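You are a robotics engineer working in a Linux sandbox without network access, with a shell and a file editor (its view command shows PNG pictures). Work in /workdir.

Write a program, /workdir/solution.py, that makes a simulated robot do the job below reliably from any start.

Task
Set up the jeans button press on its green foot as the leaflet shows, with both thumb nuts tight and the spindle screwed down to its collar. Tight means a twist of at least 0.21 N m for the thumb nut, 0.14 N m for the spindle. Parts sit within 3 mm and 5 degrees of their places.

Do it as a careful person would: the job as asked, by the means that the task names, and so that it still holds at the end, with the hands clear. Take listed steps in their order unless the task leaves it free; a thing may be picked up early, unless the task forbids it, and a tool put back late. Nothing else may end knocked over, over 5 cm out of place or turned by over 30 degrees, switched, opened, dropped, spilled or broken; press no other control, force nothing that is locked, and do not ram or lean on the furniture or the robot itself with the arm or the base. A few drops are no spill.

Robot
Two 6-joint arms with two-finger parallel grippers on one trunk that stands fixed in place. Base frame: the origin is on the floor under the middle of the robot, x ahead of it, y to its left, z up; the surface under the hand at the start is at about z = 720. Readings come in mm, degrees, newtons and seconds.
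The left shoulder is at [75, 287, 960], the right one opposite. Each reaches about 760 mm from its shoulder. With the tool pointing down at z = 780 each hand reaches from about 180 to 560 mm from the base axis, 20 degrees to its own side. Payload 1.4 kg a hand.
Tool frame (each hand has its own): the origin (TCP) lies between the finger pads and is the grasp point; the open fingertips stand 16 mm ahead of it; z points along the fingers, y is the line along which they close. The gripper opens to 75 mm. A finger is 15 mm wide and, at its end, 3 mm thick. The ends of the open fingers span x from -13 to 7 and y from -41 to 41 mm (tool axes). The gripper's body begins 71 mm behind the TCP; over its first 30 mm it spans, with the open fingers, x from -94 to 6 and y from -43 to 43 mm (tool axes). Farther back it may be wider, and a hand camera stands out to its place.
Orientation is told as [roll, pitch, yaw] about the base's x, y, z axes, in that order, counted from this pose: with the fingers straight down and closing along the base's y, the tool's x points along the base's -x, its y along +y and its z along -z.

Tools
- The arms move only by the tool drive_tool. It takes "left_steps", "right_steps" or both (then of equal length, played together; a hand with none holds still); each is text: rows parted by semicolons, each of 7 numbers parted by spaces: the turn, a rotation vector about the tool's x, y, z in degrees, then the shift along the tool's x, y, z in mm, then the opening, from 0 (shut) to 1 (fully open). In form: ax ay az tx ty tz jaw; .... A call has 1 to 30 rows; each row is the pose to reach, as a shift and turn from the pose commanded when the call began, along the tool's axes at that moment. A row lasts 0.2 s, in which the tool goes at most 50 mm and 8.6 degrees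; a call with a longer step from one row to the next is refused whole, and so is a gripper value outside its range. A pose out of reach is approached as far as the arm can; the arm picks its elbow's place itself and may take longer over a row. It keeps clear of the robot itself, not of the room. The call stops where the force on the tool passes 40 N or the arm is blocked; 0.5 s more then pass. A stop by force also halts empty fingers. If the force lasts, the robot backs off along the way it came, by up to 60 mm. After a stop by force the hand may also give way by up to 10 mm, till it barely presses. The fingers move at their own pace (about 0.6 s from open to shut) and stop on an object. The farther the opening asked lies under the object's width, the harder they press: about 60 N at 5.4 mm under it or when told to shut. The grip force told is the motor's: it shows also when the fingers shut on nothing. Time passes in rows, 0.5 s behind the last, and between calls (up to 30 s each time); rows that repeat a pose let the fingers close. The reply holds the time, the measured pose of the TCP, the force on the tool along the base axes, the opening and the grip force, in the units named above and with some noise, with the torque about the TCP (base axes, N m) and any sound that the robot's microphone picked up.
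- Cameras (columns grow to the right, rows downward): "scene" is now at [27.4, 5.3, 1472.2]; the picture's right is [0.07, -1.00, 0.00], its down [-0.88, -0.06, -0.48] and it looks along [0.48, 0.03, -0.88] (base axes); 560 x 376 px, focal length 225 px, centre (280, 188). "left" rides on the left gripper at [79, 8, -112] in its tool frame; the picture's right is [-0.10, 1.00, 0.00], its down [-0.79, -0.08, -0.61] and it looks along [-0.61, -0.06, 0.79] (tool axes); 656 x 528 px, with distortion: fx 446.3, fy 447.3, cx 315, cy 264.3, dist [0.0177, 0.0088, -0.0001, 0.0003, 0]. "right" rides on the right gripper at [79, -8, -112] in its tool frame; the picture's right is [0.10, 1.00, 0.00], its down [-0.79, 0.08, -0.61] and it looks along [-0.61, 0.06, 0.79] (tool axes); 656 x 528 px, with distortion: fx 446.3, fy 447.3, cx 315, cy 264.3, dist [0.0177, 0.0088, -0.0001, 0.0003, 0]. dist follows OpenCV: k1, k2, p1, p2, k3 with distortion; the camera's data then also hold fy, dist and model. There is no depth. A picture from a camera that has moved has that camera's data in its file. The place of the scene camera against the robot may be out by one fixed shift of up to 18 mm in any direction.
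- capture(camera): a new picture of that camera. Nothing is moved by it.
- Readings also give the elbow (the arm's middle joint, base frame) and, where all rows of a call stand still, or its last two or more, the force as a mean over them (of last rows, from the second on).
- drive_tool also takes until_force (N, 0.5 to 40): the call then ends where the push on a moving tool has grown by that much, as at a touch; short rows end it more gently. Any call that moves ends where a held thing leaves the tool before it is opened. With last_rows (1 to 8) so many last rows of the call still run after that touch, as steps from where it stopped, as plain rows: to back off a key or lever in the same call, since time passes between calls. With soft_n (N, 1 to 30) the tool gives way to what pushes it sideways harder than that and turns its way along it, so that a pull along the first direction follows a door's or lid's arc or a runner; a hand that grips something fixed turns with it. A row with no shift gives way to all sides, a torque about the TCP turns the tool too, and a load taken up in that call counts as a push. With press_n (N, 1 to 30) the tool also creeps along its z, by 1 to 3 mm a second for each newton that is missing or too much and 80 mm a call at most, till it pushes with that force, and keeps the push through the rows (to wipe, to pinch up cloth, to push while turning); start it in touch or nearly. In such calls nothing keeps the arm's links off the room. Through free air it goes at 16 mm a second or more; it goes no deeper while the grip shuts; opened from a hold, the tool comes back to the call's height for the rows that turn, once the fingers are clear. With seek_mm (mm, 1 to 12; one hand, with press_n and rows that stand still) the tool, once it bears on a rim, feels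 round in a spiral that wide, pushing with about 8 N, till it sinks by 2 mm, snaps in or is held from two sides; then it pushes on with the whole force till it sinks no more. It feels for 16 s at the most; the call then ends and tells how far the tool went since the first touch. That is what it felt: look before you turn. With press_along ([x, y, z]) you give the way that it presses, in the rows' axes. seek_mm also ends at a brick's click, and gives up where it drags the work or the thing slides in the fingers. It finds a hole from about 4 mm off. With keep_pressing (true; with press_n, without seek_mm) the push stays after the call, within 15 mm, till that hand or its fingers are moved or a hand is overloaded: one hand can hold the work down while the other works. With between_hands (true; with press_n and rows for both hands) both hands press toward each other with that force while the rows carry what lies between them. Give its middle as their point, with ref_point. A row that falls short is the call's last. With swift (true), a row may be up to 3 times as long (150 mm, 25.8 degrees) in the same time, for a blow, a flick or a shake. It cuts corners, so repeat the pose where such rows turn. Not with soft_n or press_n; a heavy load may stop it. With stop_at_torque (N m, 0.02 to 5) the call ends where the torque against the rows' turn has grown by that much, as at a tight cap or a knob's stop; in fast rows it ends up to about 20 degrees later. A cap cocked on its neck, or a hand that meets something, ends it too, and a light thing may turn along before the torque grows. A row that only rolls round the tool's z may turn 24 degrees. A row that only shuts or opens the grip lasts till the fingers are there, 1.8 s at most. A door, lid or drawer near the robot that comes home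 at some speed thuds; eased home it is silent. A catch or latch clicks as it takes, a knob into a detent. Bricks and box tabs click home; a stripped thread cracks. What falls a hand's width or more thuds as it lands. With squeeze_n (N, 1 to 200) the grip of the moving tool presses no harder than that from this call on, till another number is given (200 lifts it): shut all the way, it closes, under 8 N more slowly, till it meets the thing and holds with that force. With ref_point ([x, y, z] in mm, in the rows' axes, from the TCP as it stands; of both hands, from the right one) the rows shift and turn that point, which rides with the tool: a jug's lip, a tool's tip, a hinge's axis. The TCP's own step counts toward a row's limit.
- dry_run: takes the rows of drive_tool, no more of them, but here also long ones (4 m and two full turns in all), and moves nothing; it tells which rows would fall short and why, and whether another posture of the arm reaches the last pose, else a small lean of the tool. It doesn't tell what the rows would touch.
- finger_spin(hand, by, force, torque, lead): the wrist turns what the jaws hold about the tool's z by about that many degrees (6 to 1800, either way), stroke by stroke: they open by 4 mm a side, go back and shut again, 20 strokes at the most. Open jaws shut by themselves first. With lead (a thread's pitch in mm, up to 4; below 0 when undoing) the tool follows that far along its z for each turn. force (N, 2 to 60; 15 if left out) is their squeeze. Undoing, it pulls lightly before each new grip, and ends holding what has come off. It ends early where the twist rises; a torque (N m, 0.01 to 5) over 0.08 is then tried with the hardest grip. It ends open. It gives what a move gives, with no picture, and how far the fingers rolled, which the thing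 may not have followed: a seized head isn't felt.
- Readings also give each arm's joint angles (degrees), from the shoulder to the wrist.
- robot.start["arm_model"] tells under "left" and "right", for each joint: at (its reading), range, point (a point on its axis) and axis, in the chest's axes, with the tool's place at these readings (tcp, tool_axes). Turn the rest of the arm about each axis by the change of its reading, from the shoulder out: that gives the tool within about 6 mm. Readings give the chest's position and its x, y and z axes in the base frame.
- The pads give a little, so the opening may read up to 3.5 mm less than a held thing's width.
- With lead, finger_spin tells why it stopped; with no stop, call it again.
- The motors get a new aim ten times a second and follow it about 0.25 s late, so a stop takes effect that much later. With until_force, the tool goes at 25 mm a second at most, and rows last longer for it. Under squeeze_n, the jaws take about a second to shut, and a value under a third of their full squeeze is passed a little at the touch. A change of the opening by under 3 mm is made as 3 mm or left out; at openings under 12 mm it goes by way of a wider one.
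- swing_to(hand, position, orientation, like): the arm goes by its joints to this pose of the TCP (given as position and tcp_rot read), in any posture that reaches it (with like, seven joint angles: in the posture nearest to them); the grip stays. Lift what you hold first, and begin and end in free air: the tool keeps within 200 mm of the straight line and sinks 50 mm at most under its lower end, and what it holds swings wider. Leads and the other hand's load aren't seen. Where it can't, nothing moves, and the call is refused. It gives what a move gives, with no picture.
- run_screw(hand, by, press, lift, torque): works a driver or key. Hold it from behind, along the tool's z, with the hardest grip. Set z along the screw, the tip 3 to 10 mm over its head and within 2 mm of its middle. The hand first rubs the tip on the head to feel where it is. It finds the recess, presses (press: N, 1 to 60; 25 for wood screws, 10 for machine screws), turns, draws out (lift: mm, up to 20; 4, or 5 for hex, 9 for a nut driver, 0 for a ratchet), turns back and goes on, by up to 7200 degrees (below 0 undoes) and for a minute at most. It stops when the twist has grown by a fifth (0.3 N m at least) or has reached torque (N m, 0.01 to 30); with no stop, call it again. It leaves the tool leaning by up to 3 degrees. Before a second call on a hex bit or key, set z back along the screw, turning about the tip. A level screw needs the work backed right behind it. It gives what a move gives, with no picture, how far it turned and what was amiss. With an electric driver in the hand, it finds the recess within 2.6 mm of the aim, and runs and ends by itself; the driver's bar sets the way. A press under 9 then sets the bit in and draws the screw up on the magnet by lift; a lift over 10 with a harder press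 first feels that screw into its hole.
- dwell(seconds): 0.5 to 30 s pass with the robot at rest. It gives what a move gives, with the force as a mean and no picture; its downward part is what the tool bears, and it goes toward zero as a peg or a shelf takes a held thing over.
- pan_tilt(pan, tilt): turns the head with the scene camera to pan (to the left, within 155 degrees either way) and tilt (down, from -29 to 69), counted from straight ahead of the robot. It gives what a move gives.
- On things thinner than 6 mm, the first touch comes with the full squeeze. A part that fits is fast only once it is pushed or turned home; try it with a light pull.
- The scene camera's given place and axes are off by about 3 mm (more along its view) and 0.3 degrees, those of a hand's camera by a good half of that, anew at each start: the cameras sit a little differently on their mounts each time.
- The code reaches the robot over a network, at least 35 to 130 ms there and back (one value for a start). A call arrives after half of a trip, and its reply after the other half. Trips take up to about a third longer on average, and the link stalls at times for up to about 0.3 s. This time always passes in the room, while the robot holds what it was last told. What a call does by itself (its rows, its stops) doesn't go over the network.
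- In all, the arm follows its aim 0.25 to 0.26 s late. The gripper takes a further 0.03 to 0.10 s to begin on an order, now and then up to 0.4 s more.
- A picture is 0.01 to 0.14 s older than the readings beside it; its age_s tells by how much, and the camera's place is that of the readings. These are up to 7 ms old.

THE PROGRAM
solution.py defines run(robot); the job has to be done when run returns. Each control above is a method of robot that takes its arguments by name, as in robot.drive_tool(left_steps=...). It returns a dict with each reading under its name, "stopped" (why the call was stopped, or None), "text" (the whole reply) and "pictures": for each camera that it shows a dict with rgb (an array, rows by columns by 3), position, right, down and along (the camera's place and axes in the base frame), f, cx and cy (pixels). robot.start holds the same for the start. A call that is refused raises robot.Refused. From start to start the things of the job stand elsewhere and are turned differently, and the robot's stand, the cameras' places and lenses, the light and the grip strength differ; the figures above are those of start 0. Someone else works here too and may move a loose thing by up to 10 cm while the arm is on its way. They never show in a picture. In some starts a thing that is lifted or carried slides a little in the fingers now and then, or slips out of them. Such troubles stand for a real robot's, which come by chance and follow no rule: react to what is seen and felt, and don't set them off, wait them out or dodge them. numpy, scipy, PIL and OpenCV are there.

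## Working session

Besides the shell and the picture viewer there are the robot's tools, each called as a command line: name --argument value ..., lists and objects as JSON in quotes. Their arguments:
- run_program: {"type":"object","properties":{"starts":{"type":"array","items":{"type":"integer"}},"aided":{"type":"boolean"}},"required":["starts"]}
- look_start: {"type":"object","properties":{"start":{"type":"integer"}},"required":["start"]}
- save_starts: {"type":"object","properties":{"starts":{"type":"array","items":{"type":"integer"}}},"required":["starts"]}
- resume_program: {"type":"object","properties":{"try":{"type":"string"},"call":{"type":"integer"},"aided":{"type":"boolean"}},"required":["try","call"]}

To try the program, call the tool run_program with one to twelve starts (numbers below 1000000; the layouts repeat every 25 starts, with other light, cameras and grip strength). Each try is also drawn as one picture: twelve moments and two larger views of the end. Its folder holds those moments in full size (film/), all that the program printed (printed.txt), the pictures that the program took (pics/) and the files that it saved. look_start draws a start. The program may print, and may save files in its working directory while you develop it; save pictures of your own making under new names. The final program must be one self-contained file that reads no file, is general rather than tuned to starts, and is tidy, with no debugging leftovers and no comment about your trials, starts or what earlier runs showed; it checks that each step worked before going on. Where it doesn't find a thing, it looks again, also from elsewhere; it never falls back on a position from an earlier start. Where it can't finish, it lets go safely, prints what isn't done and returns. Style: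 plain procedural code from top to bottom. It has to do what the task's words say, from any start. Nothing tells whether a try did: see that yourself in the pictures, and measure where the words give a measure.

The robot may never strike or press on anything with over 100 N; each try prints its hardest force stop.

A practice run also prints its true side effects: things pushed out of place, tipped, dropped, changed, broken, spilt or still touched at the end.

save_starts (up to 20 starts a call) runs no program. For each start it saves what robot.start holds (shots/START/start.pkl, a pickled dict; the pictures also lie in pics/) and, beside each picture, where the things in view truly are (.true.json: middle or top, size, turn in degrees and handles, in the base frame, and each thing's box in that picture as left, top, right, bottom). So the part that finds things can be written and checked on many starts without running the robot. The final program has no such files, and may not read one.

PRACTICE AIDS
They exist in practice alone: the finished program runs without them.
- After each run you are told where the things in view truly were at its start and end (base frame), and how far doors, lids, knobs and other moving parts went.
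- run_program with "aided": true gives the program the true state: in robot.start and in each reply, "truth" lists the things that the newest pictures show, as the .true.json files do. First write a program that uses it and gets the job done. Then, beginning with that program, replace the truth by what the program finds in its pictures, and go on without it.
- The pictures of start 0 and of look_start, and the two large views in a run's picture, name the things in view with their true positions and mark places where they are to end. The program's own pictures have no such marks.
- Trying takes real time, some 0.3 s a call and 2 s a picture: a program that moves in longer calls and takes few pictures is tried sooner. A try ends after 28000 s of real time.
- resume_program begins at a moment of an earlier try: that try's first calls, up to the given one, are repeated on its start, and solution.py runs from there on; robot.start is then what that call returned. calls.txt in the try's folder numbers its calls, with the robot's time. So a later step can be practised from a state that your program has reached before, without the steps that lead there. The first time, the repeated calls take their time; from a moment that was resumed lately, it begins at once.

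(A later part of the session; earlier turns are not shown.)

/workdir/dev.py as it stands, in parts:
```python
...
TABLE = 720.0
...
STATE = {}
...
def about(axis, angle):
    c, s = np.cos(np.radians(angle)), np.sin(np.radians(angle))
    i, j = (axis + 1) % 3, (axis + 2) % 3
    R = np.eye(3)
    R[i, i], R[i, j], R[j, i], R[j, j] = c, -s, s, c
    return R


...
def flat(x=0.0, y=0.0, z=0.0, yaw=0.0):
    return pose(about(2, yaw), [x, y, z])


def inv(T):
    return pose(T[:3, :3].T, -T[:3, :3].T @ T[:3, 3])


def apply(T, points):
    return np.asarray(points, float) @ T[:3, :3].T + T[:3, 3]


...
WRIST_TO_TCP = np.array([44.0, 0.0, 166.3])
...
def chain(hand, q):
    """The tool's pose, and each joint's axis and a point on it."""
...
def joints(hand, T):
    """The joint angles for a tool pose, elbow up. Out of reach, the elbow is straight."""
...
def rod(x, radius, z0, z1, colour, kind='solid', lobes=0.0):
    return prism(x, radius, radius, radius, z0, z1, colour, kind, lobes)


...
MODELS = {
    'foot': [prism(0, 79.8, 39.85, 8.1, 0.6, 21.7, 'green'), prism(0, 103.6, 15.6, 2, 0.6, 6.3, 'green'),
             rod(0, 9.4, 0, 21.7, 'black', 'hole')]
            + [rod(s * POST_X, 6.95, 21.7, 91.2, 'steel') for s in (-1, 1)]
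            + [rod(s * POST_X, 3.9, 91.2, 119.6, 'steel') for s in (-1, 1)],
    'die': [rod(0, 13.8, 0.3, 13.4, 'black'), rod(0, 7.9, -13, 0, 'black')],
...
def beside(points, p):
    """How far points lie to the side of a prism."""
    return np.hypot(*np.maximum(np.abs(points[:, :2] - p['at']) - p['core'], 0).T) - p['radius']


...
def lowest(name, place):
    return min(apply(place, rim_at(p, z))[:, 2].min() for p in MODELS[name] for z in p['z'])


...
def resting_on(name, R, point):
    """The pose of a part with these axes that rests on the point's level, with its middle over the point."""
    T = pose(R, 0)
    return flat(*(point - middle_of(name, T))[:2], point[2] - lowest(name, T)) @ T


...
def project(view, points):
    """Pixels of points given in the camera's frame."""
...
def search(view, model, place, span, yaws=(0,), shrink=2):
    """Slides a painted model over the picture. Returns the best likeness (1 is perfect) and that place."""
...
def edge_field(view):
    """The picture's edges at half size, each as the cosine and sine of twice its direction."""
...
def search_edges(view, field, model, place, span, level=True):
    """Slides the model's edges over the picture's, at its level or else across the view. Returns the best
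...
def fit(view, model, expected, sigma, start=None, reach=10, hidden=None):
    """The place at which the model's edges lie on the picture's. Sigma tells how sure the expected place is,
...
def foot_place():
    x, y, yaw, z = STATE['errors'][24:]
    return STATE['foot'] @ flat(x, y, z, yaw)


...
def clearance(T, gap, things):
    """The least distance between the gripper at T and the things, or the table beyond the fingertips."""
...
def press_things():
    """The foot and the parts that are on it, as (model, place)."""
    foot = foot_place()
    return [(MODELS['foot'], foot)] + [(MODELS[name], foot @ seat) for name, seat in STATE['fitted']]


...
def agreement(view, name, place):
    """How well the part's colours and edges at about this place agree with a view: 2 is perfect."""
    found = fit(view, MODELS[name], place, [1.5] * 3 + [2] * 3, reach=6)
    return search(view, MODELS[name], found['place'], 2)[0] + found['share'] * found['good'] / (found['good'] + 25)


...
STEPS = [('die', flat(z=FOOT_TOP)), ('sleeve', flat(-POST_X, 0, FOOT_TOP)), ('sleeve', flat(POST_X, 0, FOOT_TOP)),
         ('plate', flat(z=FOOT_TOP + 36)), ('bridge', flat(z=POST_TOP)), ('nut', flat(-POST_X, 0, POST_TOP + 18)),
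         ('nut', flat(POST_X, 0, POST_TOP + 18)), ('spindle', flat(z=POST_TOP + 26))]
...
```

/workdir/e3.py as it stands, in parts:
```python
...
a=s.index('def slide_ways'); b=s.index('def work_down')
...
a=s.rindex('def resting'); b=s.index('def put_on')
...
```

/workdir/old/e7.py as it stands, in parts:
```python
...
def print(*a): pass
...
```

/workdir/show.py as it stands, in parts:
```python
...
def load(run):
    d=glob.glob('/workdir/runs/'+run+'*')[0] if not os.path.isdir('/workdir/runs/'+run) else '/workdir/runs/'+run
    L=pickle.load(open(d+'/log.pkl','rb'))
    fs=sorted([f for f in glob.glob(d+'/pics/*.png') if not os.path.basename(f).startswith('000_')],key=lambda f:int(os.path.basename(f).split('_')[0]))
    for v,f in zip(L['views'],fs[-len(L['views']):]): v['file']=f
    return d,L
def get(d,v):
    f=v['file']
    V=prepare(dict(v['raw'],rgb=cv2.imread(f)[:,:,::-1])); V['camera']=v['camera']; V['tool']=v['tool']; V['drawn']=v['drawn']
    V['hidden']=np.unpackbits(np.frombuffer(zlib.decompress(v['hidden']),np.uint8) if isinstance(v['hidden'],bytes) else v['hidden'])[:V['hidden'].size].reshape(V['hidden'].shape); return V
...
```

```bash
cd /workdir; sed -n 1,40p src/d_survey.py; grep -n "survey" runs/065_start109/debug.txt | awk -F'[][ ]' '$2>640 && $2<812' | cut -c1-170; python3 - <<'E'
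from show import *
d,L=load('065_start100'); STATE.clear(); STATE.update(L['state'])
for t in L['trace']:
    if 758<=t['call']<=764:
        q=joints(t['hand'],t['read']); print(t['call'],t['hand'],q.round(),t['tool'][:3,3].round(),'elbow/knuckle/wrist',chain(t['hand'],q)[2][2:5].round().tolist(),t['F'],(t['text'] or '')[:200] if t['stopped'] else '')
print(foot_place()[:3,3])
E
```

```text
# ---------------------------------------------------------------- finding things with the head camera

def blobs(view):
    """The coloured patches within the arms' range: their colour, middle and area in square mm."""
    tint = view['tint']
    red = tint['red'] > 0.3
    for colour, mask in (('green', tint['green'] > 0.4), ('red', red), ('black', tint['black'] > 0.3),
                         ('warm', (tint['wood'] > 0.3) & (grown(red.astype(np.uint8), 2) == 0))):
        closed = cv2.morphologyEx(np.uint8(mask & (view['hidden'] == 0)), cv2.MORPH_CLOSE, np.ones((3, 3), np.uint8))
        _, _, stats, middles = cv2.connectedComponentsWithStats(closed)
        for area, pixel in zip(stats[1:, 4], middles[1:]):
            middle = onto_level(view, pixel, TABLE + 15)
            scale = np.linalg.norm(middle - view['camera'][:3, 3]) / view['f'][0]
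            reach = min(np.hypot(*(middle - arm_base(hand))[:2]) for hand in SIDE)
            if middle[0] > 150 and abs(middle[1]) < 560 and reach < 820 and distance('tall', middle) > 0:
                yield colour, middle, area * scale ** 2


# What a patch may be: name, colour, least and most area, turn after which it looks the same.
SIGHTS = [('foot', 'green', 6000, 26000, 180), ('bridge', 'green', 1200, 9000, 180), ('sleeve', 'red', 150, 2600, 0),
          ('nut', 'warm', 150, 2200, 0), ('block', 'warm', 3500, 18000, 360), ('rest', 'warm', 250, 9000, 180)]


def sightings(view, shrink=1):
    """What a view shows of the kit, the best likeness first: (likeness, name, place)."""
    seen = []
    for colour, middle, area in blobs(view):
        for name, wanted, least, most, period in SIGHTS:
            if colour != wanted or not least < area < most:
                continue
            likeness, place = search(view, model_of(name), flat(*middle[:2], TABLE), (12 if period else 3) * shrink,
                                     range(0, max(period, 1), 15), shrink)
            if period and likeness > 0.5:
                likeness, place = search(view, model_of(name), place, 2 * shrink, range(-9, 10, 3), shrink)
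            seen.append((likeness, name, place))
    kept = []
    for sight in sorted(seen, key=lambda s: -s[0]):
        if sight[0] > 0.55 and all(apart(sight[2], better[2]) > 24 for better in kept):
321:[665 1030] survey rest 0.95 [539. 275.] block 0.90 [ 462. -232.] nut 0.75 [384.  -5.]
334:[697 1087] survey rest 0.95 [539. 276.] block 0.90 [ 462. -232.] nut 0.87 [384.  -4.]
367:[744 1162] survey rest 0.95 [539. 275.] block 0.90 [ 462. -232.]
370:[758 1191] survey rest 0.96 [536. 276.] block 0.92 [ 461. -231.]
371:[760 1193] survey rest 0.96 [542. 277.] block 0.92 [ 467. -234.]
372:[762 1195] survey rest 0.96 [538. 278.] block 0.91 [ 462. -233.]
373:[766 1200] survey rest 0.91 [544. 275.] block 0.82 [ 462. -233.]
375:[774 1212] survey rest 0.81 [540. 278.] block 0.73 [ 462. -233.]
377:[784 1232] survey rest 0.96 [544. 282.] block 0.66 [ 462. -233.]
378:[789 1240] survey rest 0.94 [544. 279.] block 0.60 [ 462. -233.]
379:[792 1245] survey rest 0.85 [544. 279.] block 0.82 [ 458. -231.]
380:[795 1248] survey block 0.86 [ 457. -228.] rest 0.76 [544. 279.]
382:[803 1265] survey block 0.89 [ 457. -240.] rest 0.77 [ 467. -264.]
383:[806 1271] survey block 0.90 [ 455. -235.]
759 left [-31.  42. 106.  63.  22. -35.] [297. 261. 818.] elbow/knuckle/wrist [[229.0, 199.0, 1156.0], [385.0, 106.0, 981.0], [353.0, 125.0, 917.0]] [-7.0, 5.0, 13.4] 
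762 left [-31.  41. 105.  66.  22. -35.] [294. 263. 830.] elbow/knuckle/wrist [[227.0, 200.0, 1158.0], [386.0, 105.0, 988.0], [353.0, 125.0, 925.0]] [0.1, 0.4, 3.7] left joints allow a turn about the tool's z of: [80.0, -160.0] | the left forearm leant on something, up to 42 N | hardest press of base, trunk or arm so far: 42 N | stops so far: 1 | stopped in row 9
763 left [-31.  28.  98.  77.  22. -35.] [317. 249. 917.] elbow/knuckle/wrist [[183.0, 226.0, 1193.0], [384.0, 105.0, 1100.0], [360.0, 120.0, 1032.0]] [4.9, -3.1, -1.8] 
[405.7  53.9 720.3]
```

```bash
cd /workdir; cat > t_motor.py <<'E'
from show import *
import re
def motor_gap(hand,T,things,L,r):
    M=np.array([(-x,r*np.cos(a),r*np.sin(a)) for x in np.arange(30,L+1,5) for a in np.arange(0,6.2,0.2)])
    P=apply(T@flat(*-WRIST_TO_TCP,joints(hand,T)[5]),M); least=1e3
    for model,place in things:
        near=apply(inv(place),P)
        for p in model:
            if p['kind']!='hole': least=min(least,np.maximum(beside(near,p),near[:,2]-p['z'][1]).min())
    return least
d,L=load('065_start100'); STATE.clear(); STATE.update(L['state']); STATE['fitted']=STEPS[:7]
things=press_things()+[(MODELS['nut'],foot_place()@flat(z=7)@s) for n,s in STEPS[5:7]]
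t=[t for t in L['trace'] if t['call']==759][0]
print('contact pose',[(Lx,round(motor_gap('left',t['tool'],things,Lx,30))) for Lx in (50,60,70,80,90)],'gripper',clearance(t['tool'],43,things))
out=[]
for d in glob.glob('runs/04[89]_start*')+glob.glob('runs/05[045]_start*')+glob.glob('runs/065_start*'):
    L=pickle.load(open(d+'/log.pkl','rb')); STATE.clear(); STATE.update(L['state']); fit_at=[int(c) for c in re.findall(r'\[(\d+) \d+\] FITTED',open(d+'/debug.txt').read())]
    for t in L['trace']:
        T=t['tool']; q=joints(t['hand'],T)
        if apply(T@flat(*-WRIST_TO_TCP,q[5]),[-70,0,0])[2]<TABLE+200:
            STATE['fitted']=STEPS[:sum(c<t['call'] for c in fit_at)]
            out.append((round(motor_gap(t['hand'],T,press_things(),80,30)),d[5:],t['call']))
print(sorted(out)[:10])
E
python3 t_motor.py; python3 show.py 065_start115 598 601 608 613 782 785
```

```text
Traceback (most recent call last):
  File "/workdir/t_motor.py", line 14, in <module>
    print('contact pose',[(Lx,round(motor_gap('left',t['tool'],things,Lx,30))) for Lx in (50,60,70,80,90)],'gripper',clearance(t['tool'],43,things))
                                                                                                                     ~~~~~~~~~^^^^^^^^^^^^^^^^^^^^^
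  File "/workdir/dev.py", line 1025, in clearance
    local = gripper_points(round(gap))
  File "/workdir/dev.py", line 998, in gripper_points
    if gap not in STATE['clouds']:
                  ~~~~~^^^^^^^^^^
KeyError: 'clouds'
```

View /workdir/v/a.png

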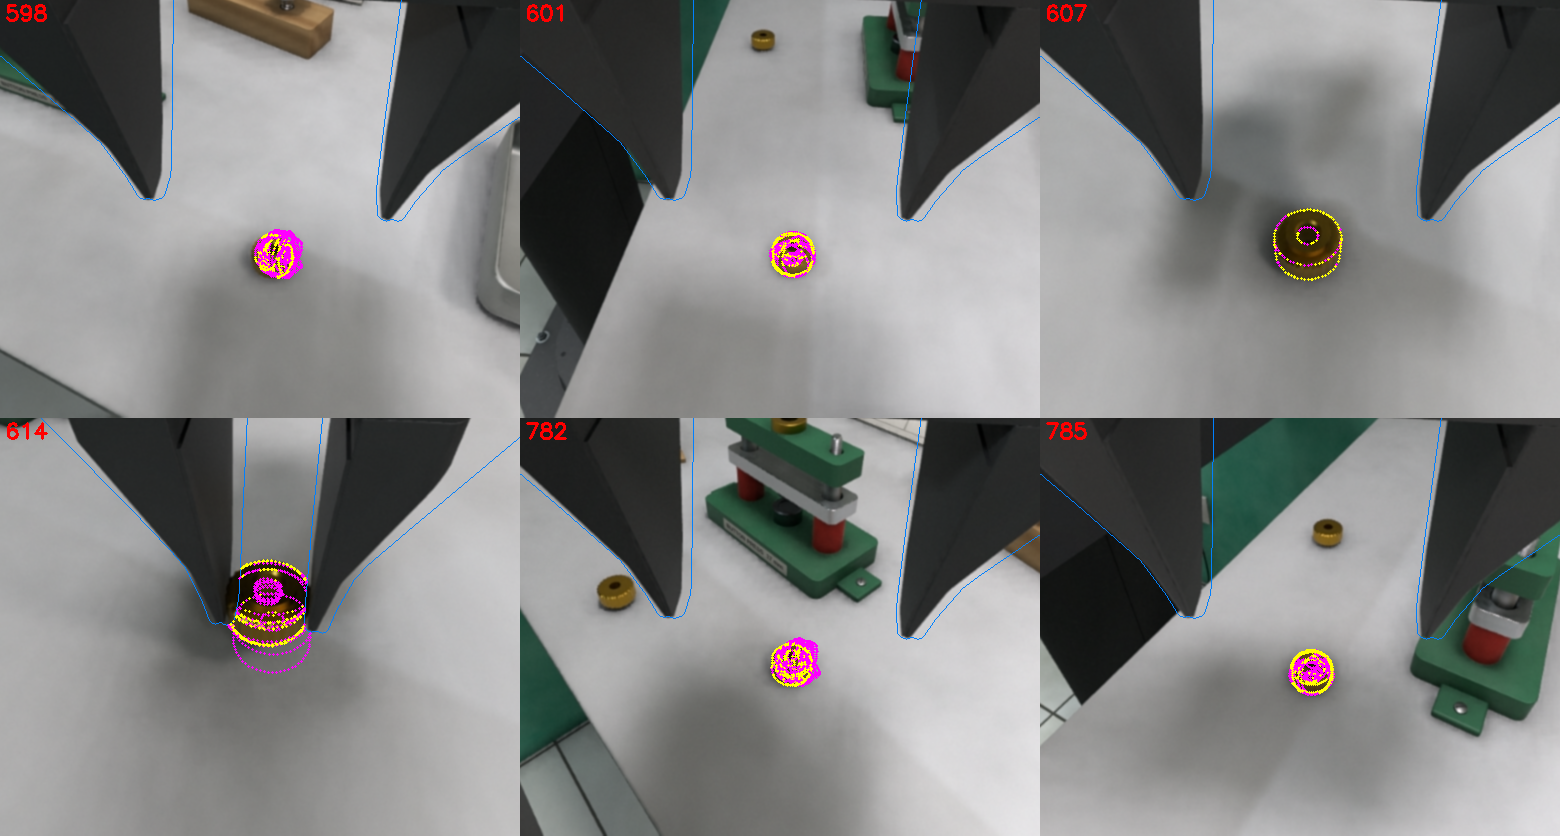

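```bash
cd /workdir; sed -i "s/STATE\['fitted'\]=STEPS\[:7\]/STATE['fitted']=STEPS[:7]; STATE['clouds']={}/" t_motor.py; python3 t_motor.py; cat > t_flip.py <<'E'
from show import *
import dev,re
dev.say=lambda *a:None
ims=[]
for d in sorted(glob.glob('runs/065_start*')+glob.glob('runs/055_start*')+glob.glob('runs/048_start*')):
    d,L=load(d[5:]); STATE.clear(); STATE.update(L['state']); lines=open(d+'/debug.txt').read().splitlines(); name=None
    for i,l in enumerate(lines):
        m=re.search(r"plan \{'name': '(\w+)'",l)
        if m: name=m.group(1)
        m=re.match(r'\[(\d+) \d+\]   near .*\] \[([^\]]*)\] \[[^\]]*\]$',l)
        if not m or name!='nut' or 'near' not in lines[i-1]: continue
        c=int(m.group(1)); p=np.array(m.group(2).split(),float); v=[v for v in L['views'] if v['call']==c][0]
        if 'file' not in v or not v['truth']: continue
        ts=[t for t in v['truth'] if t['name']=='thumb nut' and np.hypot(*(np.array(t['centre'][:2])-p[:2]))<30]
        tilt=ts[0]['tilt'] if ts else None
        if tilt is not None and 20<tilt<160: continue
        V=get(d,v); out=[]
        for lean in (0,180):
            T=resting_on('nut',about(0,lean),np.r_[p[:2],TABLE])
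            T=search(V,MODELS['nut'],T,24)[1]
            f=fit(V,MODELS['nut'],T,[8,8,2.5,1,1,5],reach=12); out.append((round(f['share'],2),f['good'],round(lowest('nut',f['place'])-TABLE,1)))
        print(d[5:],c,'true',tilt,*['%.2f %d %.1f |'%o for o in out],flush=True)
        if tilt!=0 or len(ims)<2:
            u,w=project(V,apply(inv(V['camera']),[p+[0,0,8]]))[0].astype(int); ims.append(cv2.resize(V['rgb'][w-60:w+60,u-60:u+60][::-1,::-1,::-1].clip(0,255).astype(np.uint8),(240,240)))
ims=(ims+[ims[0]*0]*10)[:10]
cv2.imwrite('v/a.png',np.vstack([np.hstack(ims[:5]),np.hstack(ims[5:])]))
E
python3 t_flip.py
```

```text
contact pose [(50, 21), (60, 13), (70, 4), (80, -3), (90, -9)] gripper 29.3812683981515
[(2, '065_start100', 793), (2, '065_start100', 794), (3, '065_start100', 790), (4, '065_start100', 759), (4, '065_start100', 791), (5, '065_start100', 792), (7, '048_start3', 89), (7, '048_start3', 91), (9, '048_start3', 90), (9, '048_start3', 92)]
dir/runs/048_start12 572 true 0 0.82 97 0.2 | 0.46 81 4.6 |
dir/runs/048_start12 604 true 0 0.82 97 -2.4 | 0.50 84 2.1 |
dir/runs/048_start12 670 true 0 0.87 103 0.5 | 0.46 81 5.0 |
dir/runs/048_start12 699 true None 0.29 34 0.4 | 0.21 37 -0.1 |
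dir/runs/048_start12 702 true None 0.05 3 -0.0 | 0.05 3 -0.0 |Traceback (most recent call last):
  File "/workdir/t_flip.py", line 24, in <module>
    u,w=project(V,apply(inv(V['camera']),[p+[0,0,8]]))[0].astype(int); ims.append(cv2.resize(V['rgb'][w-60:w+60,u-60:u+60][::-1,::-1,::-1].clip(0,255).astype(np.uint8),(240,240)))
                                                                                  ~~~~~~~~~~^^^^^^^^^^^^^^^^^^^^^^^^^^^^^^^^^^^^^^^^^^^^^^^^^^^^^^^^^^^^^^^^^^^^^^^^^^^^^^^^^^^^^^
cv2.error: OpenCV(4.12.0) /io/opencv/modules/imgproc/src/resize.cpp:4208: error: (-215:Assertion failed) !ssize.empty() in function 'resize'
```

View /workdir/v/a.png

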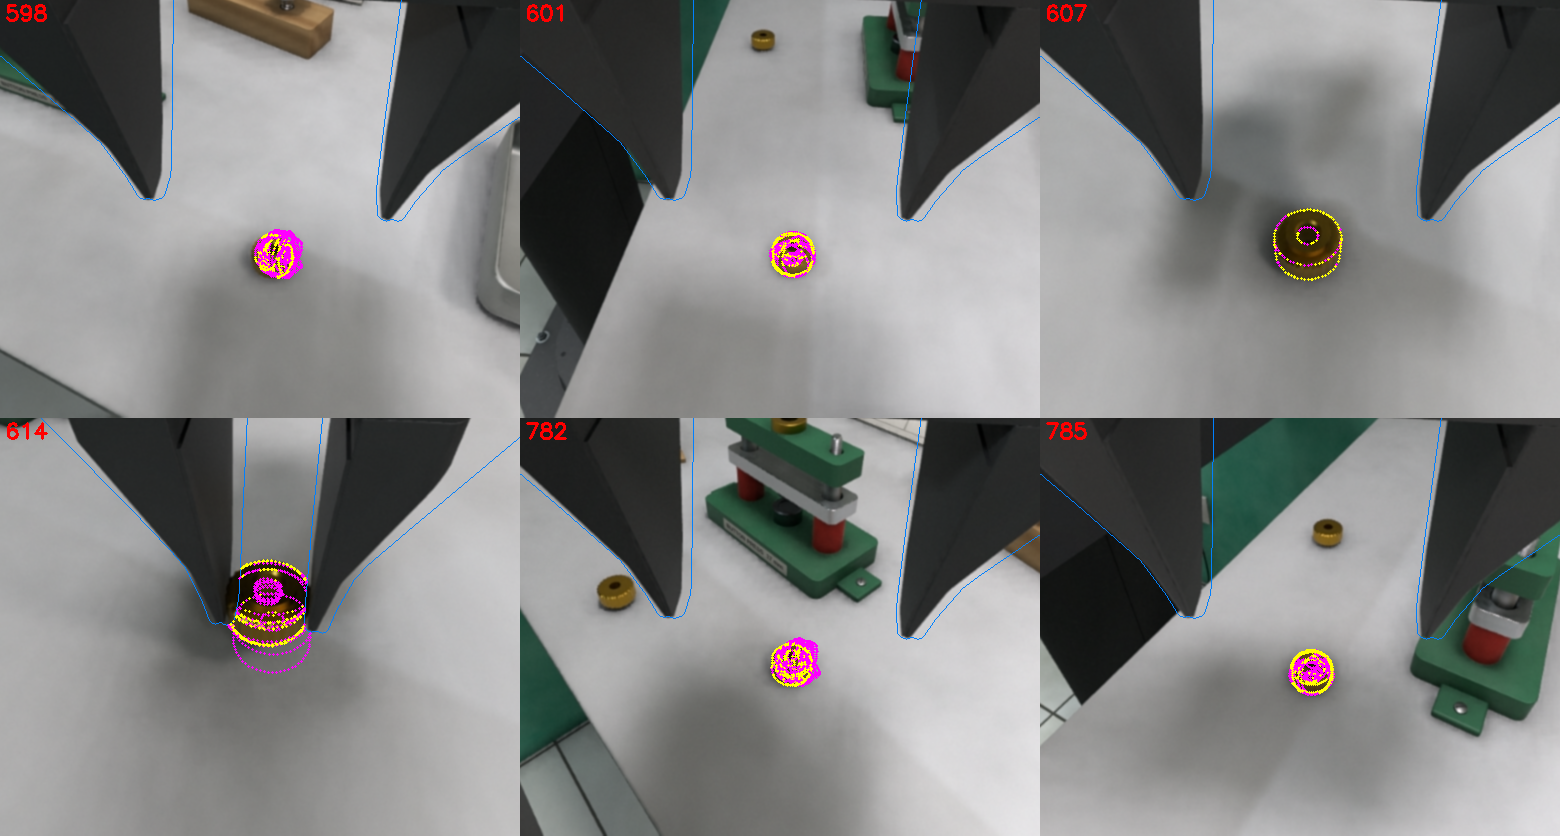

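```bash
cd /workdir; python3 - <<'E'
s=open('t_flip.py').read()
s=s.replace("        if m: name=m.group(1)\n","        if m: name=m.group(1)\n        if 'FITTED' in l: name=None\n")
s=s.replace("        print(d[5:],c","        if max(o[0] for o in out)<0.35: continue\n        if tilt!=0 or out[0][0]<0.75 or out[1][0]>0.55: print(d[-12:],c")
s=s.replace("if tilt!=0 or len(ims)<2:","N.append(tilt)\n        if tilt!=0 or len(ims)<2:").replace("ims=[]\n","ims=[];N=[]\n")+"print(N.count(0),'upright')\n"
open('t_flip.py','w').write(s)
E
python3 t_flip.py
```

```text
/048_start14 539 true 180 0.64 76 -4.5 | 0.46 79 -4.3 |
055_start102 395 true 180 0.73 86 -4.4 | 0.53 93 0.3 |
38 upright
```

View /workdir/v/a.png

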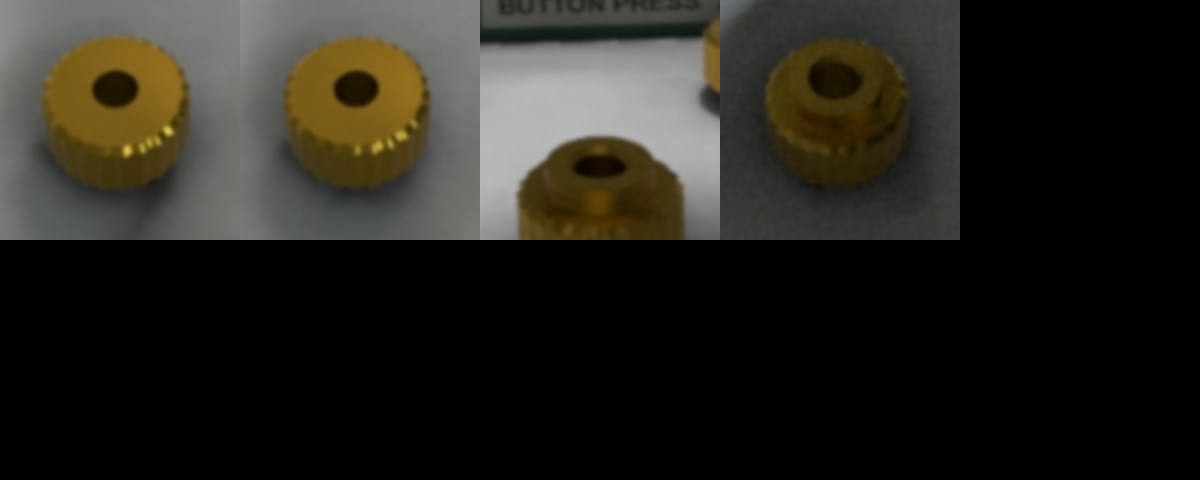

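```bash
cd /workdir; grep -h "near\|in hand nut\|plan {'name': 'nut" runs/065_start115/debug.txt | awk -F'[][ ]' '$2>600 && $2<620 || $2>784 && $2<805 || $2>1081 && $2<1096' | cut -c1-150; echo; for d in runs/048_start* runs/055_start* runs/065_start* runs/047_start*; do grep -h "best.*TRUE" $d/debug.txt | sed "s/^/${d: -8} /" ; done | grep ", 1[78][0-9])" | cut -c1-190 | head -30
```

```text
[601 934] plan {'name': 'nut', 'hand': 'right', 'tilt': 10, 'ease': 0.96, 'seat_yaw': 140.17, 'yaw': 20.16} [28, 5.5, 0, 0.0, 0.0, 5.0] 
[604 943]   near 0.89 [(0.81, 96), (0.81, 96)] [ 310.  -217.1  719.6] [-0.2 -0.6 -1.8 -0.9  1.5 -0. ]
[607 946]   near 0.82 [(0.68, 79), (0.66, 77)] [ 310.4 -215.6  716.4] [ 0.9  1.7 -3.  -0.9 -1.4 -0.1]
[614 955]   in hand nut 0.71 56 [ 2.7  2.5 -3.   3.3 -7.7 -0. ] y 1.3
[617 962]   in hand nut 0.68 54 [-0.  -0.1 -0.3 -0.   0.1  0. ] y 1.3
[785 1224] plan {'name': 'nut', 'hand': 'left', 'tilt': 15, 'ease': 0.96, 'seat_yaw': 49.67, 'yaw': 300.96} [28, 5.5, 0, 0.0, 0.0, 5.0] 
[791 1238]   near 0.86 [(0.74, 88), (0.73, 87)] [314.6 -64.4 718.9] [-2.9  3.1 -1.1 -0.   0.  -0. ]
[794 1242]   near 0.86 [(0.74, 86), (0.74, 86)] [315.7 -64.  716.5] [ 1.1  0.4 -2.4  0.   0.  -0. ]
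[802 1252]   in hand nut 0.57 45 [-1.   0.7  0.3 -1.1 -0.3 -0. ] y -0.6
[1082 1704] plan {'name': 'nut', 'hand': 'right', 'tilt': 20, 'ease': 0.95, 'seat_yaw': 130.17, 'yaw': 40.02} [28, 5.5, 0, 0.0, 0.0, 5.0] 
[1085 1715]   near 0.87 [(0.89, 105), (0.89, 105)] [318.9 -60.2 720.5] [ 0.5  1.1  0.5 -0.  -0.   0. ]
[1088 1718]   near 0.85 [(0.8, 94), (0.8, 94)] [317.8 -61.  718.8] [-1.1 -0.8 -1.7 -0.   0.  -0. ]
[1094 1725]   in hand nut 0.7 54 [-0.1 -0.8 -0.1  0.2 -0.5 -0. ] y 1.0

_start14 [300 470]   best 3.31 [326.7 -89.7 733.6] lean 89.05 low 720.49 TRUE [([331.0, -96.0, 732.0], -143.0, 90), ([435.0, -154.0, 760.0], 14.0, 180)]
_start14 [331 518]   best 3.29 [320.3 -96.5 737.8] lean 0.73 low 719.69 TRUE [([324.0, -102.0, 738.0], -131.0, 0), ([435.0, -154.0, 760.0], 14.0, 180)]
_start14 [531 807]   best 2.82 [381.2  -3.4 725. ] lean 177.41 low 719.33 TRUE [([388.0, -12.0, 728.0], -133.0, 180), ([400.0, -80.0, 728.0], 176.0, 0)]
_start21 [238 394]   best 3.26 [295.9  64.1 738.4] lean 1.1 low 720.22 TRUE [([296.0, 70.0, 738.0], -155.0, 180), ([429.0, -73.0, 738.0], 118.0, 0)]
_start21 [323 523]   best 3.43 [292.3   1.7 732.3] lean 89.79 low 719.45 TRUE [([417.0, 48.0, 760.0], -176.0, 180), ([294.0, 9.0, 732.0], 53.0, 90)]
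_start21 [357 582]   best 3.31 [290.3  -1.1 732.5] lean 89.22 low 719.53 TRUE [([417.0, 48.0, 760.0], -176.0, 180), ([292.0, 6.0, 732.0], 39.0, 90)]
_start22 [217 358]   best 3.27 [319.9 -82.5 736.4] lean 0.85 low 718.23 TRUE [([539.0, 205.0, 738.0], -119.0, 0), ([328.0, -78.0, 738.0], -31.0, 180)]
_start22 [318 503]   best 3.24 [320.5 -91.8 730. ] lean 88.86 low 716.88 TRUE [([328.0, -88.0, 732.0], 126.0, 90), ([418.0, -2.0, 760.0], -33.0, 180)]
_start22 [349 561]   best 3.31 [321.1 -90.8 736. ] lean 1.24 low 717.79 TRUE [([329.0, -85.0, 738.0], -179.0, 0), ([418.0, -2.0, 760.0], -33.0, 180)]
8_start3 [397 692]   best 3.27 [377.3   1.7 732.9] lean 90.1 low 720.04 TRUE [([385.0, 10.0, 732.0], -42.0, 90), ([517.0, -2.0, 760.0], 54.0, 180)]
8_start3 [428 745]   best 3.35 [372.1   5.7 737.2] lean 1.01 low 719.01 TRUE [([380.0, 11.0, 738.0], -20.0, 0), ([517.0, -2.0, 760.0], 54.0, 180)]
8_start4 [398 678]   best 3.31 [314.4 -91.9 737.8] lean 0.68 low 719.62 TRUE [([316.0, -94.0, 738.0], -71.0, 180), ([467.0, 98.0, 760.0], 50.0, 0)]
start106 [516 802]   best 3.17 [376.8 -31.2 728.6] lean 179.22 low 720.72 TRUE [([389.0, -37.0, 761.0], 72.0, 180)]
start115 [515 794]   best 3.15 [ 304.9 -130.1  726.4] lean 179.07 low 718.46 TRUE [([308.0, -128.0, 761.0], 127.0, 180)]
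start115 [387 629]   best 3.31 [317.7  -2.5 737.2] lean 1.3 low 718.98 TRUE [([321.0, -4.0, 738.0], 95.0, 180), ([417.0, -2.0, 760.0], -179.0, 0)]
7_start0 [351 557]   best 3.04 [ 530.1 -149.2  723. ] lean 179.51 low 715.54 TRUE [([539.0, -157.0, 733.0], -146.0, 180), ([430.0, 341.0, 731.0], -79.0, 0)]
_start21 [99 172]   best 2.93 [207.  -95.8 726.5] lean 179.49 low 719.87 TRUE [([212.0, -90.0, 733.0], -18.0, 180), ([510.0, -121.0, 738.0], -75.0, 0)]
_start21 [119 218]   best 2.93 [206.7 -95.5 726.1] lean 179.36 low 719.43 TRUE [([212.0, -90.0, 733.0], -18.0, 180), ([510.0, -121.0, 738.0], -75.0, 0)]
_start21 [139 259]   best 2.92 [206.7 -96.1 726.4] lean 179.8 low 719.84 TRUE [([212.0, -90.0, 733.0], -18.0, 180), ([510.0, -121.0, 738.0], -75.0, 0)]
_start21 [159 305]   best 2.91 [206.6 -94.  726.9] lean 179.03 low 720.09 TRUE [([212.0, -90.0, 733.0], -18.0, 180), ([510.0, -121.0, 738.0], -75.0, 0)]
_start21 [179 345]   best 2.91 [206.8 -94.5 727.3] lean 178.59 low 720.43 TRUE [([212.0, -90.0, 733.0], -18.0, 180), ([510.0, -121.0, 738.0], -75.0, 0)]
_start21 [199 391]   best 2.89 [206.9 -96.3 726.8] lean 179.78 low 720.19 TRUE [([212.0, -90.0, 733.0], -18.0, 180), ([510.0, -121.0, 738.0], -75.0, 0)]
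_start21 [219 430]   best 2.95 [206.8 -94.1 727.2] lean 178.5 low 720.33 TRUE [([212.0, -90.0, 733.0], -18.0, 180), ([510.0, -121.0, 738.0], -75.0, 0)]
_start21 [239 476]   best 2.89 [206.7 -94.3 727.1] lean 178.76 low 720.23 TRUE [([212.0, -90.0, 733.0], -18.0, 180), ([510.0, -121.0, 738.0], -75.0, 0)]
_start21 [259 516]   best 2.88 [207.  -95.7 726.4] lean 179.8 low 719.85 TRUE [([212.0, -90.0, 733.0], -18.0, 180), ([510.0, -121.0, 738.0], -75.0, 0)]
_start21 [279 560]   best 2.94 [206.8 -94.  727.1] lean 178.35 low 720.16 TRUE [([212.0, -90.0, 733.0], -18.0, 180), ([510.0, -121.0, 738.0], -75.0, 0)]
_start21 [299 600]   best 2.96 [206.7 -93.8 727. ] lean 178.46 low 720.12 TRUE [([212.0, -90.0, 733.0], -18.0, 180), ([510.0, -121.0, 738.0], -75.0, 0)]
```

```bash
cd /workdir; cat > t_flip2.py <<'E'
from show import *
import dev,re
dev.say=lambda *a:None
cases=[]
for d in sorted(glob.glob('runs/065_start*')+glob.glob('runs/055_start*')+glob.glob('runs/048_start*')):
    d,L=load(d[5:]); lines=open(d+'/debug.txt').read().splitlines()
    for i,l in enumerate(lines):
        m=re.match(r'\[(\d+) \d+\]   best \S+ \[([^\]]*)\] lean (\S+)',l)
        if m and 'any nut' in lines[i-1] and not 20<float(m.group(3))<160:
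            p=np.array(m.group(2).split(),float); cs=[int(x[1:].split()[0]) for x in lines[i-2:i]]
            vs=[[v for v in L['views'] if v['call']==c][0] for c in cs]
            ts=[t for v in vs for t in v['truth'] if t['name']=='thumb nut' and np.hypot(*(np.array(t['centre'][:2])-p[:2]))<30]
            cases.append((d[-12:],cs[1],ts[0]['tilt'] if ts else 180,p,[get(d,v) for v in vs]))
for name,c,tilt,p,Vs in cases:
    out=''
    for r,h in ((10,4.15),(8.5,4.15),(8,4.15)):
        dev.MODELS['nut'][1]=rod(0,r,0,5.5,'brass','under'); res=[]
        for lean in (0,180):
            best=[]
            for V in Vs:
                T=search_edges(V,edge_field(V),MODELS['nut'],resting_on('nut',about(0,lean),np.r_[p[:2],TABLE]),40)[1]
                T=fit(V,MODELS['nut'],T,[8,8,3,6,6,8])['place']; best.append((sum(agreement(W,'nut',T) for W in Vs),lowest('nut',T)-TABLE))
            res.append(max(best))
        out+=' | r%.1f up %.2f (%.0f) down %.2f (%.0f)'%(r,*res[0],*res[1])
    print(name,c,tilt,out,flush=True)
E
python3 t_flip2.py
```

```text
/048_start12 564 0  | r10.0 up 3.23 (-1) down 2.67 (2) | r8.5 up 3.23 (-1) down 2.62 (2) | r8.0 up 3.23 (-1) down 2.60 (2)
/048_start12 662 0  | r10.0 up 3.25 (-1) down 2.71 (2) | r8.5 up 3.25 (-1) down 2.68 (2) | r8.0 up 3.25 (-1) down 2.63 (2)
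/048_start14 531 180  | r10.0 up 2.77 (-1) down 2.83 (-1) | r8.5 up 2.77 (-0) down 2.86 (-1) | r8.0 up 2.77 (-0) down 2.79 (-1)
/048_start14 568 0  | r10.0 up 2.37 (-1) down 1.71 (0) | r8.5 up 2.37 (-1) down 1.84 (2) | r8.0 up 2.37 (-1) down 1.84 (2)
/048_start14 668 0  | r10.0 up 3.11 (0) down 2.48 (2) | r8.5 up 3.10 (1) down 2.57 (3) | r8.0 up 3.10 (1) down 2.47 (0)
/048_start21 606 0  | r10.0 up 3.03 (2) down 2.59 (3) | r8.5 up 3.02 (2) down 2.63 (3) | r8.0 up 3.02 (2) down 2.59 (3)
/048_start21 696 0  | r10.0 up 3.17 (-1) down 2.63 (2) | r8.5 up 3.17 (-1) down 2.57 (2) | r8.0 up 3.17 (-1) down 2.56 (3)
/048_start22 592 0  | r10.0 up 3.01 (-2) down 2.60 (2) | r8.5 up 3.01 (-2) down 2.60 (1) | r8.0 up 3.01 (-1) down 2.58 (1)
/048_start22 700 0  | r10.0 up 3.13 (-1) down 2.64 (2) | r8.5 up 3.13 (-1) down 2.56 (2) | r8.0 up 3.13 (-1) down 2.56 (2)
s/048_start3 632 0  | r10.0 up 3.21 (0) down 2.68 (4) | r8.5 up 3.21 (0) down 2.58 (3) | r8.0 up 3.21 (0) down 2.50 (2)
s/048_start3 742 0  | r10.0 up 3.20 (0) down 2.63 (3) | r8.5 up 3.20 (0) down 2.68 (3) | r8.0 up 3.20 (0) down 2.57 (3)
s/048_start4 644 0  | r10.0 up 3.17 (2) down 2.68 (4) | r8.5 up 3.17 (3) down 2.65 (1) | r8.0 up 3.17 (3) down 2.65 (5)
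s/048_start4 740 0  | r10.0 up 3.19 (3) down 2.60 (4) | r8.5 up 3.19 (3) down 2.64 (2) | r8.0 up 3.19 (3) down 2.60 (1)
055_start102 574 180  | r10.0 up 2.86 (-3) down 2.88 (-3) | r8.5 up 2.86 (-3) down 3.01 (-1) | r8.0 up 2.86 (-3) down 2.93 (-2)
055_start102 637 0  | r10.0 up 3.05 (-2) down 2.57 (1) | r8.5 up 3.05 (-2) down 2.57 (1) | r8.0 up 3.05 (-2) down 2.53 (1)
055_start104 464 0  | r10.0 up 3.28 (0) down 2.68 (3) | r8.5 up 3.28 (0) down 2.66 (3) | r8.0 up 3.28 (0) down 2.63 (3)
055_start105 407 0  | r10.0 up 3.15 (2) down 2.63 (3) | r8.5 up 3.15 (2) down 2.63 (4) | r8.0 up 3.15 (2) down 2.62 (4)
055_start105 492 0  | r10.0 up 3.13 (1) down 2.59 (3) | r8.5 up 3.12 (1) down 2.66 (3) | r8.0 up 3.12 (1) down 2.61 (3)
055_start106 423 0  | r10.0 up 3.17 (1) down 2.66 (4) | r8.5 up 3.17 (1) down 2.64 (4) | r8.0 up 3.17 (1) down 2.62 (3)
055_start115 410 0  | r10.0 up 3.10 (-1) down 2.59 (2) | r8.5 up 3.10 (-1) down 2.61 (3) | r8.0 up 3.10 (-1) down 2.48 (3)
055_start116 315 0  | r10.0 up 3.26 (0) down 2.70 (3) | r8.5 up 3.26 (0) down 2.66 (3) | r8.0 up 3.26 (0) down 2.65 (3)
055_start116 483 0  | r10.0 up 3.10 (1) down 2.59 (3) | r8.5 up 3.10 (1) down 2.67 (3) | r8.0 up 3.10 (1) down 2.61 (3)
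055_start120 471 0  | r10.0 up 3.19 (-0) down 2.69 (3) | r8.5 up 3.19 (-0) down 2.59 (3) | r8.0 up 3.19 (-0) down 2.52 (3)
055_start224 523 0  | r10.0 up 3.15 (-0) down 2.70 (3) | r8.5 up 3.15 (-0) down 2.61 (4) | r8.0 up 3.15 (-0) down 2.58 (4)
065_start100 670 0  | r10.0 up 3.26 (0) down 2.70 (3) | r8.5 up 3.26 (0) down 2.64 (3) | r8.0 up 3.26 (0) down 2.63 (3)
065_start102 656 0  | r10.0 up 3.17 (0) down 2.68 (3) | r8.5 up 3.17 (0) down 2.69 (3) | r8.0 up 3.17 (0) down 2.69 (3)
065_start109 607 0  | r10.0 up 3.19 (-0) down 2.64 (-0) | r8.5 up 3.19 (-0) down 2.68 (3) | r8.0 up 3.19 (-0) down 2.67 (2)
065_start109 639 0  | r10.0 up 3.26 (-0) down 2.69 (3) | r8.5 up 3.26 (-0) down 2.64 (2) | r8.0 up 3.26 (-0) down 2.62 (3)
065_start109 704 0  | r10.0 up 3.28 (0) down 2.68 (3) | r8.5 up 3.28 (0) down 2.64 (4) | r8.0 up 3.28 (0) down 2.62 (3)
065_start109 1097 0  | r10.0 up 2.86 (-0) down 2.34 (1) | r8.5 up 2.86 (-0) down 2.47 (-1) | r8.0 up 2.86 (-0) down 2.47 (-1)
065_start115 601 180  | r10.0 up 3.01 (-3) down 2.85 (0) | r8.5 up 3.01 (-3) down 3.06 (-0) | r8.0 up 3.01 (-3) down 2.98 (-0)
065_start115 785 180  | r10.0 up 2.94 (-3) down 2.86 (-0) | r8.5 up 2.94 (-2) down 3.04 (-1) | r8.0 up 2.94 (-2) down 2.83 (-0)
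065_start115 986 180  | r10.0 up 2.90 (-3) down 2.88 (-1) | r8.5 up 2.90 (-3) down 3.01 (-0) | r8.0 up 2.90 (-3) down 2.94 (-1)
065_start115 1082 0  | r10.0 up 3.15 (-0) down 2.65 (2) | r8.5 up 3.15 (-0) down 2.66 (3) | r8.0 up 3.15 (-0) down 2.51 (1)
065_start115 1129 0  | r10.0 up 3.14 (1) down 2.57 (3) | r8.5 up 3.13 (1) down 2.59 (4) | r8.0 up 3.13 (1) down 2.58 (4)
```

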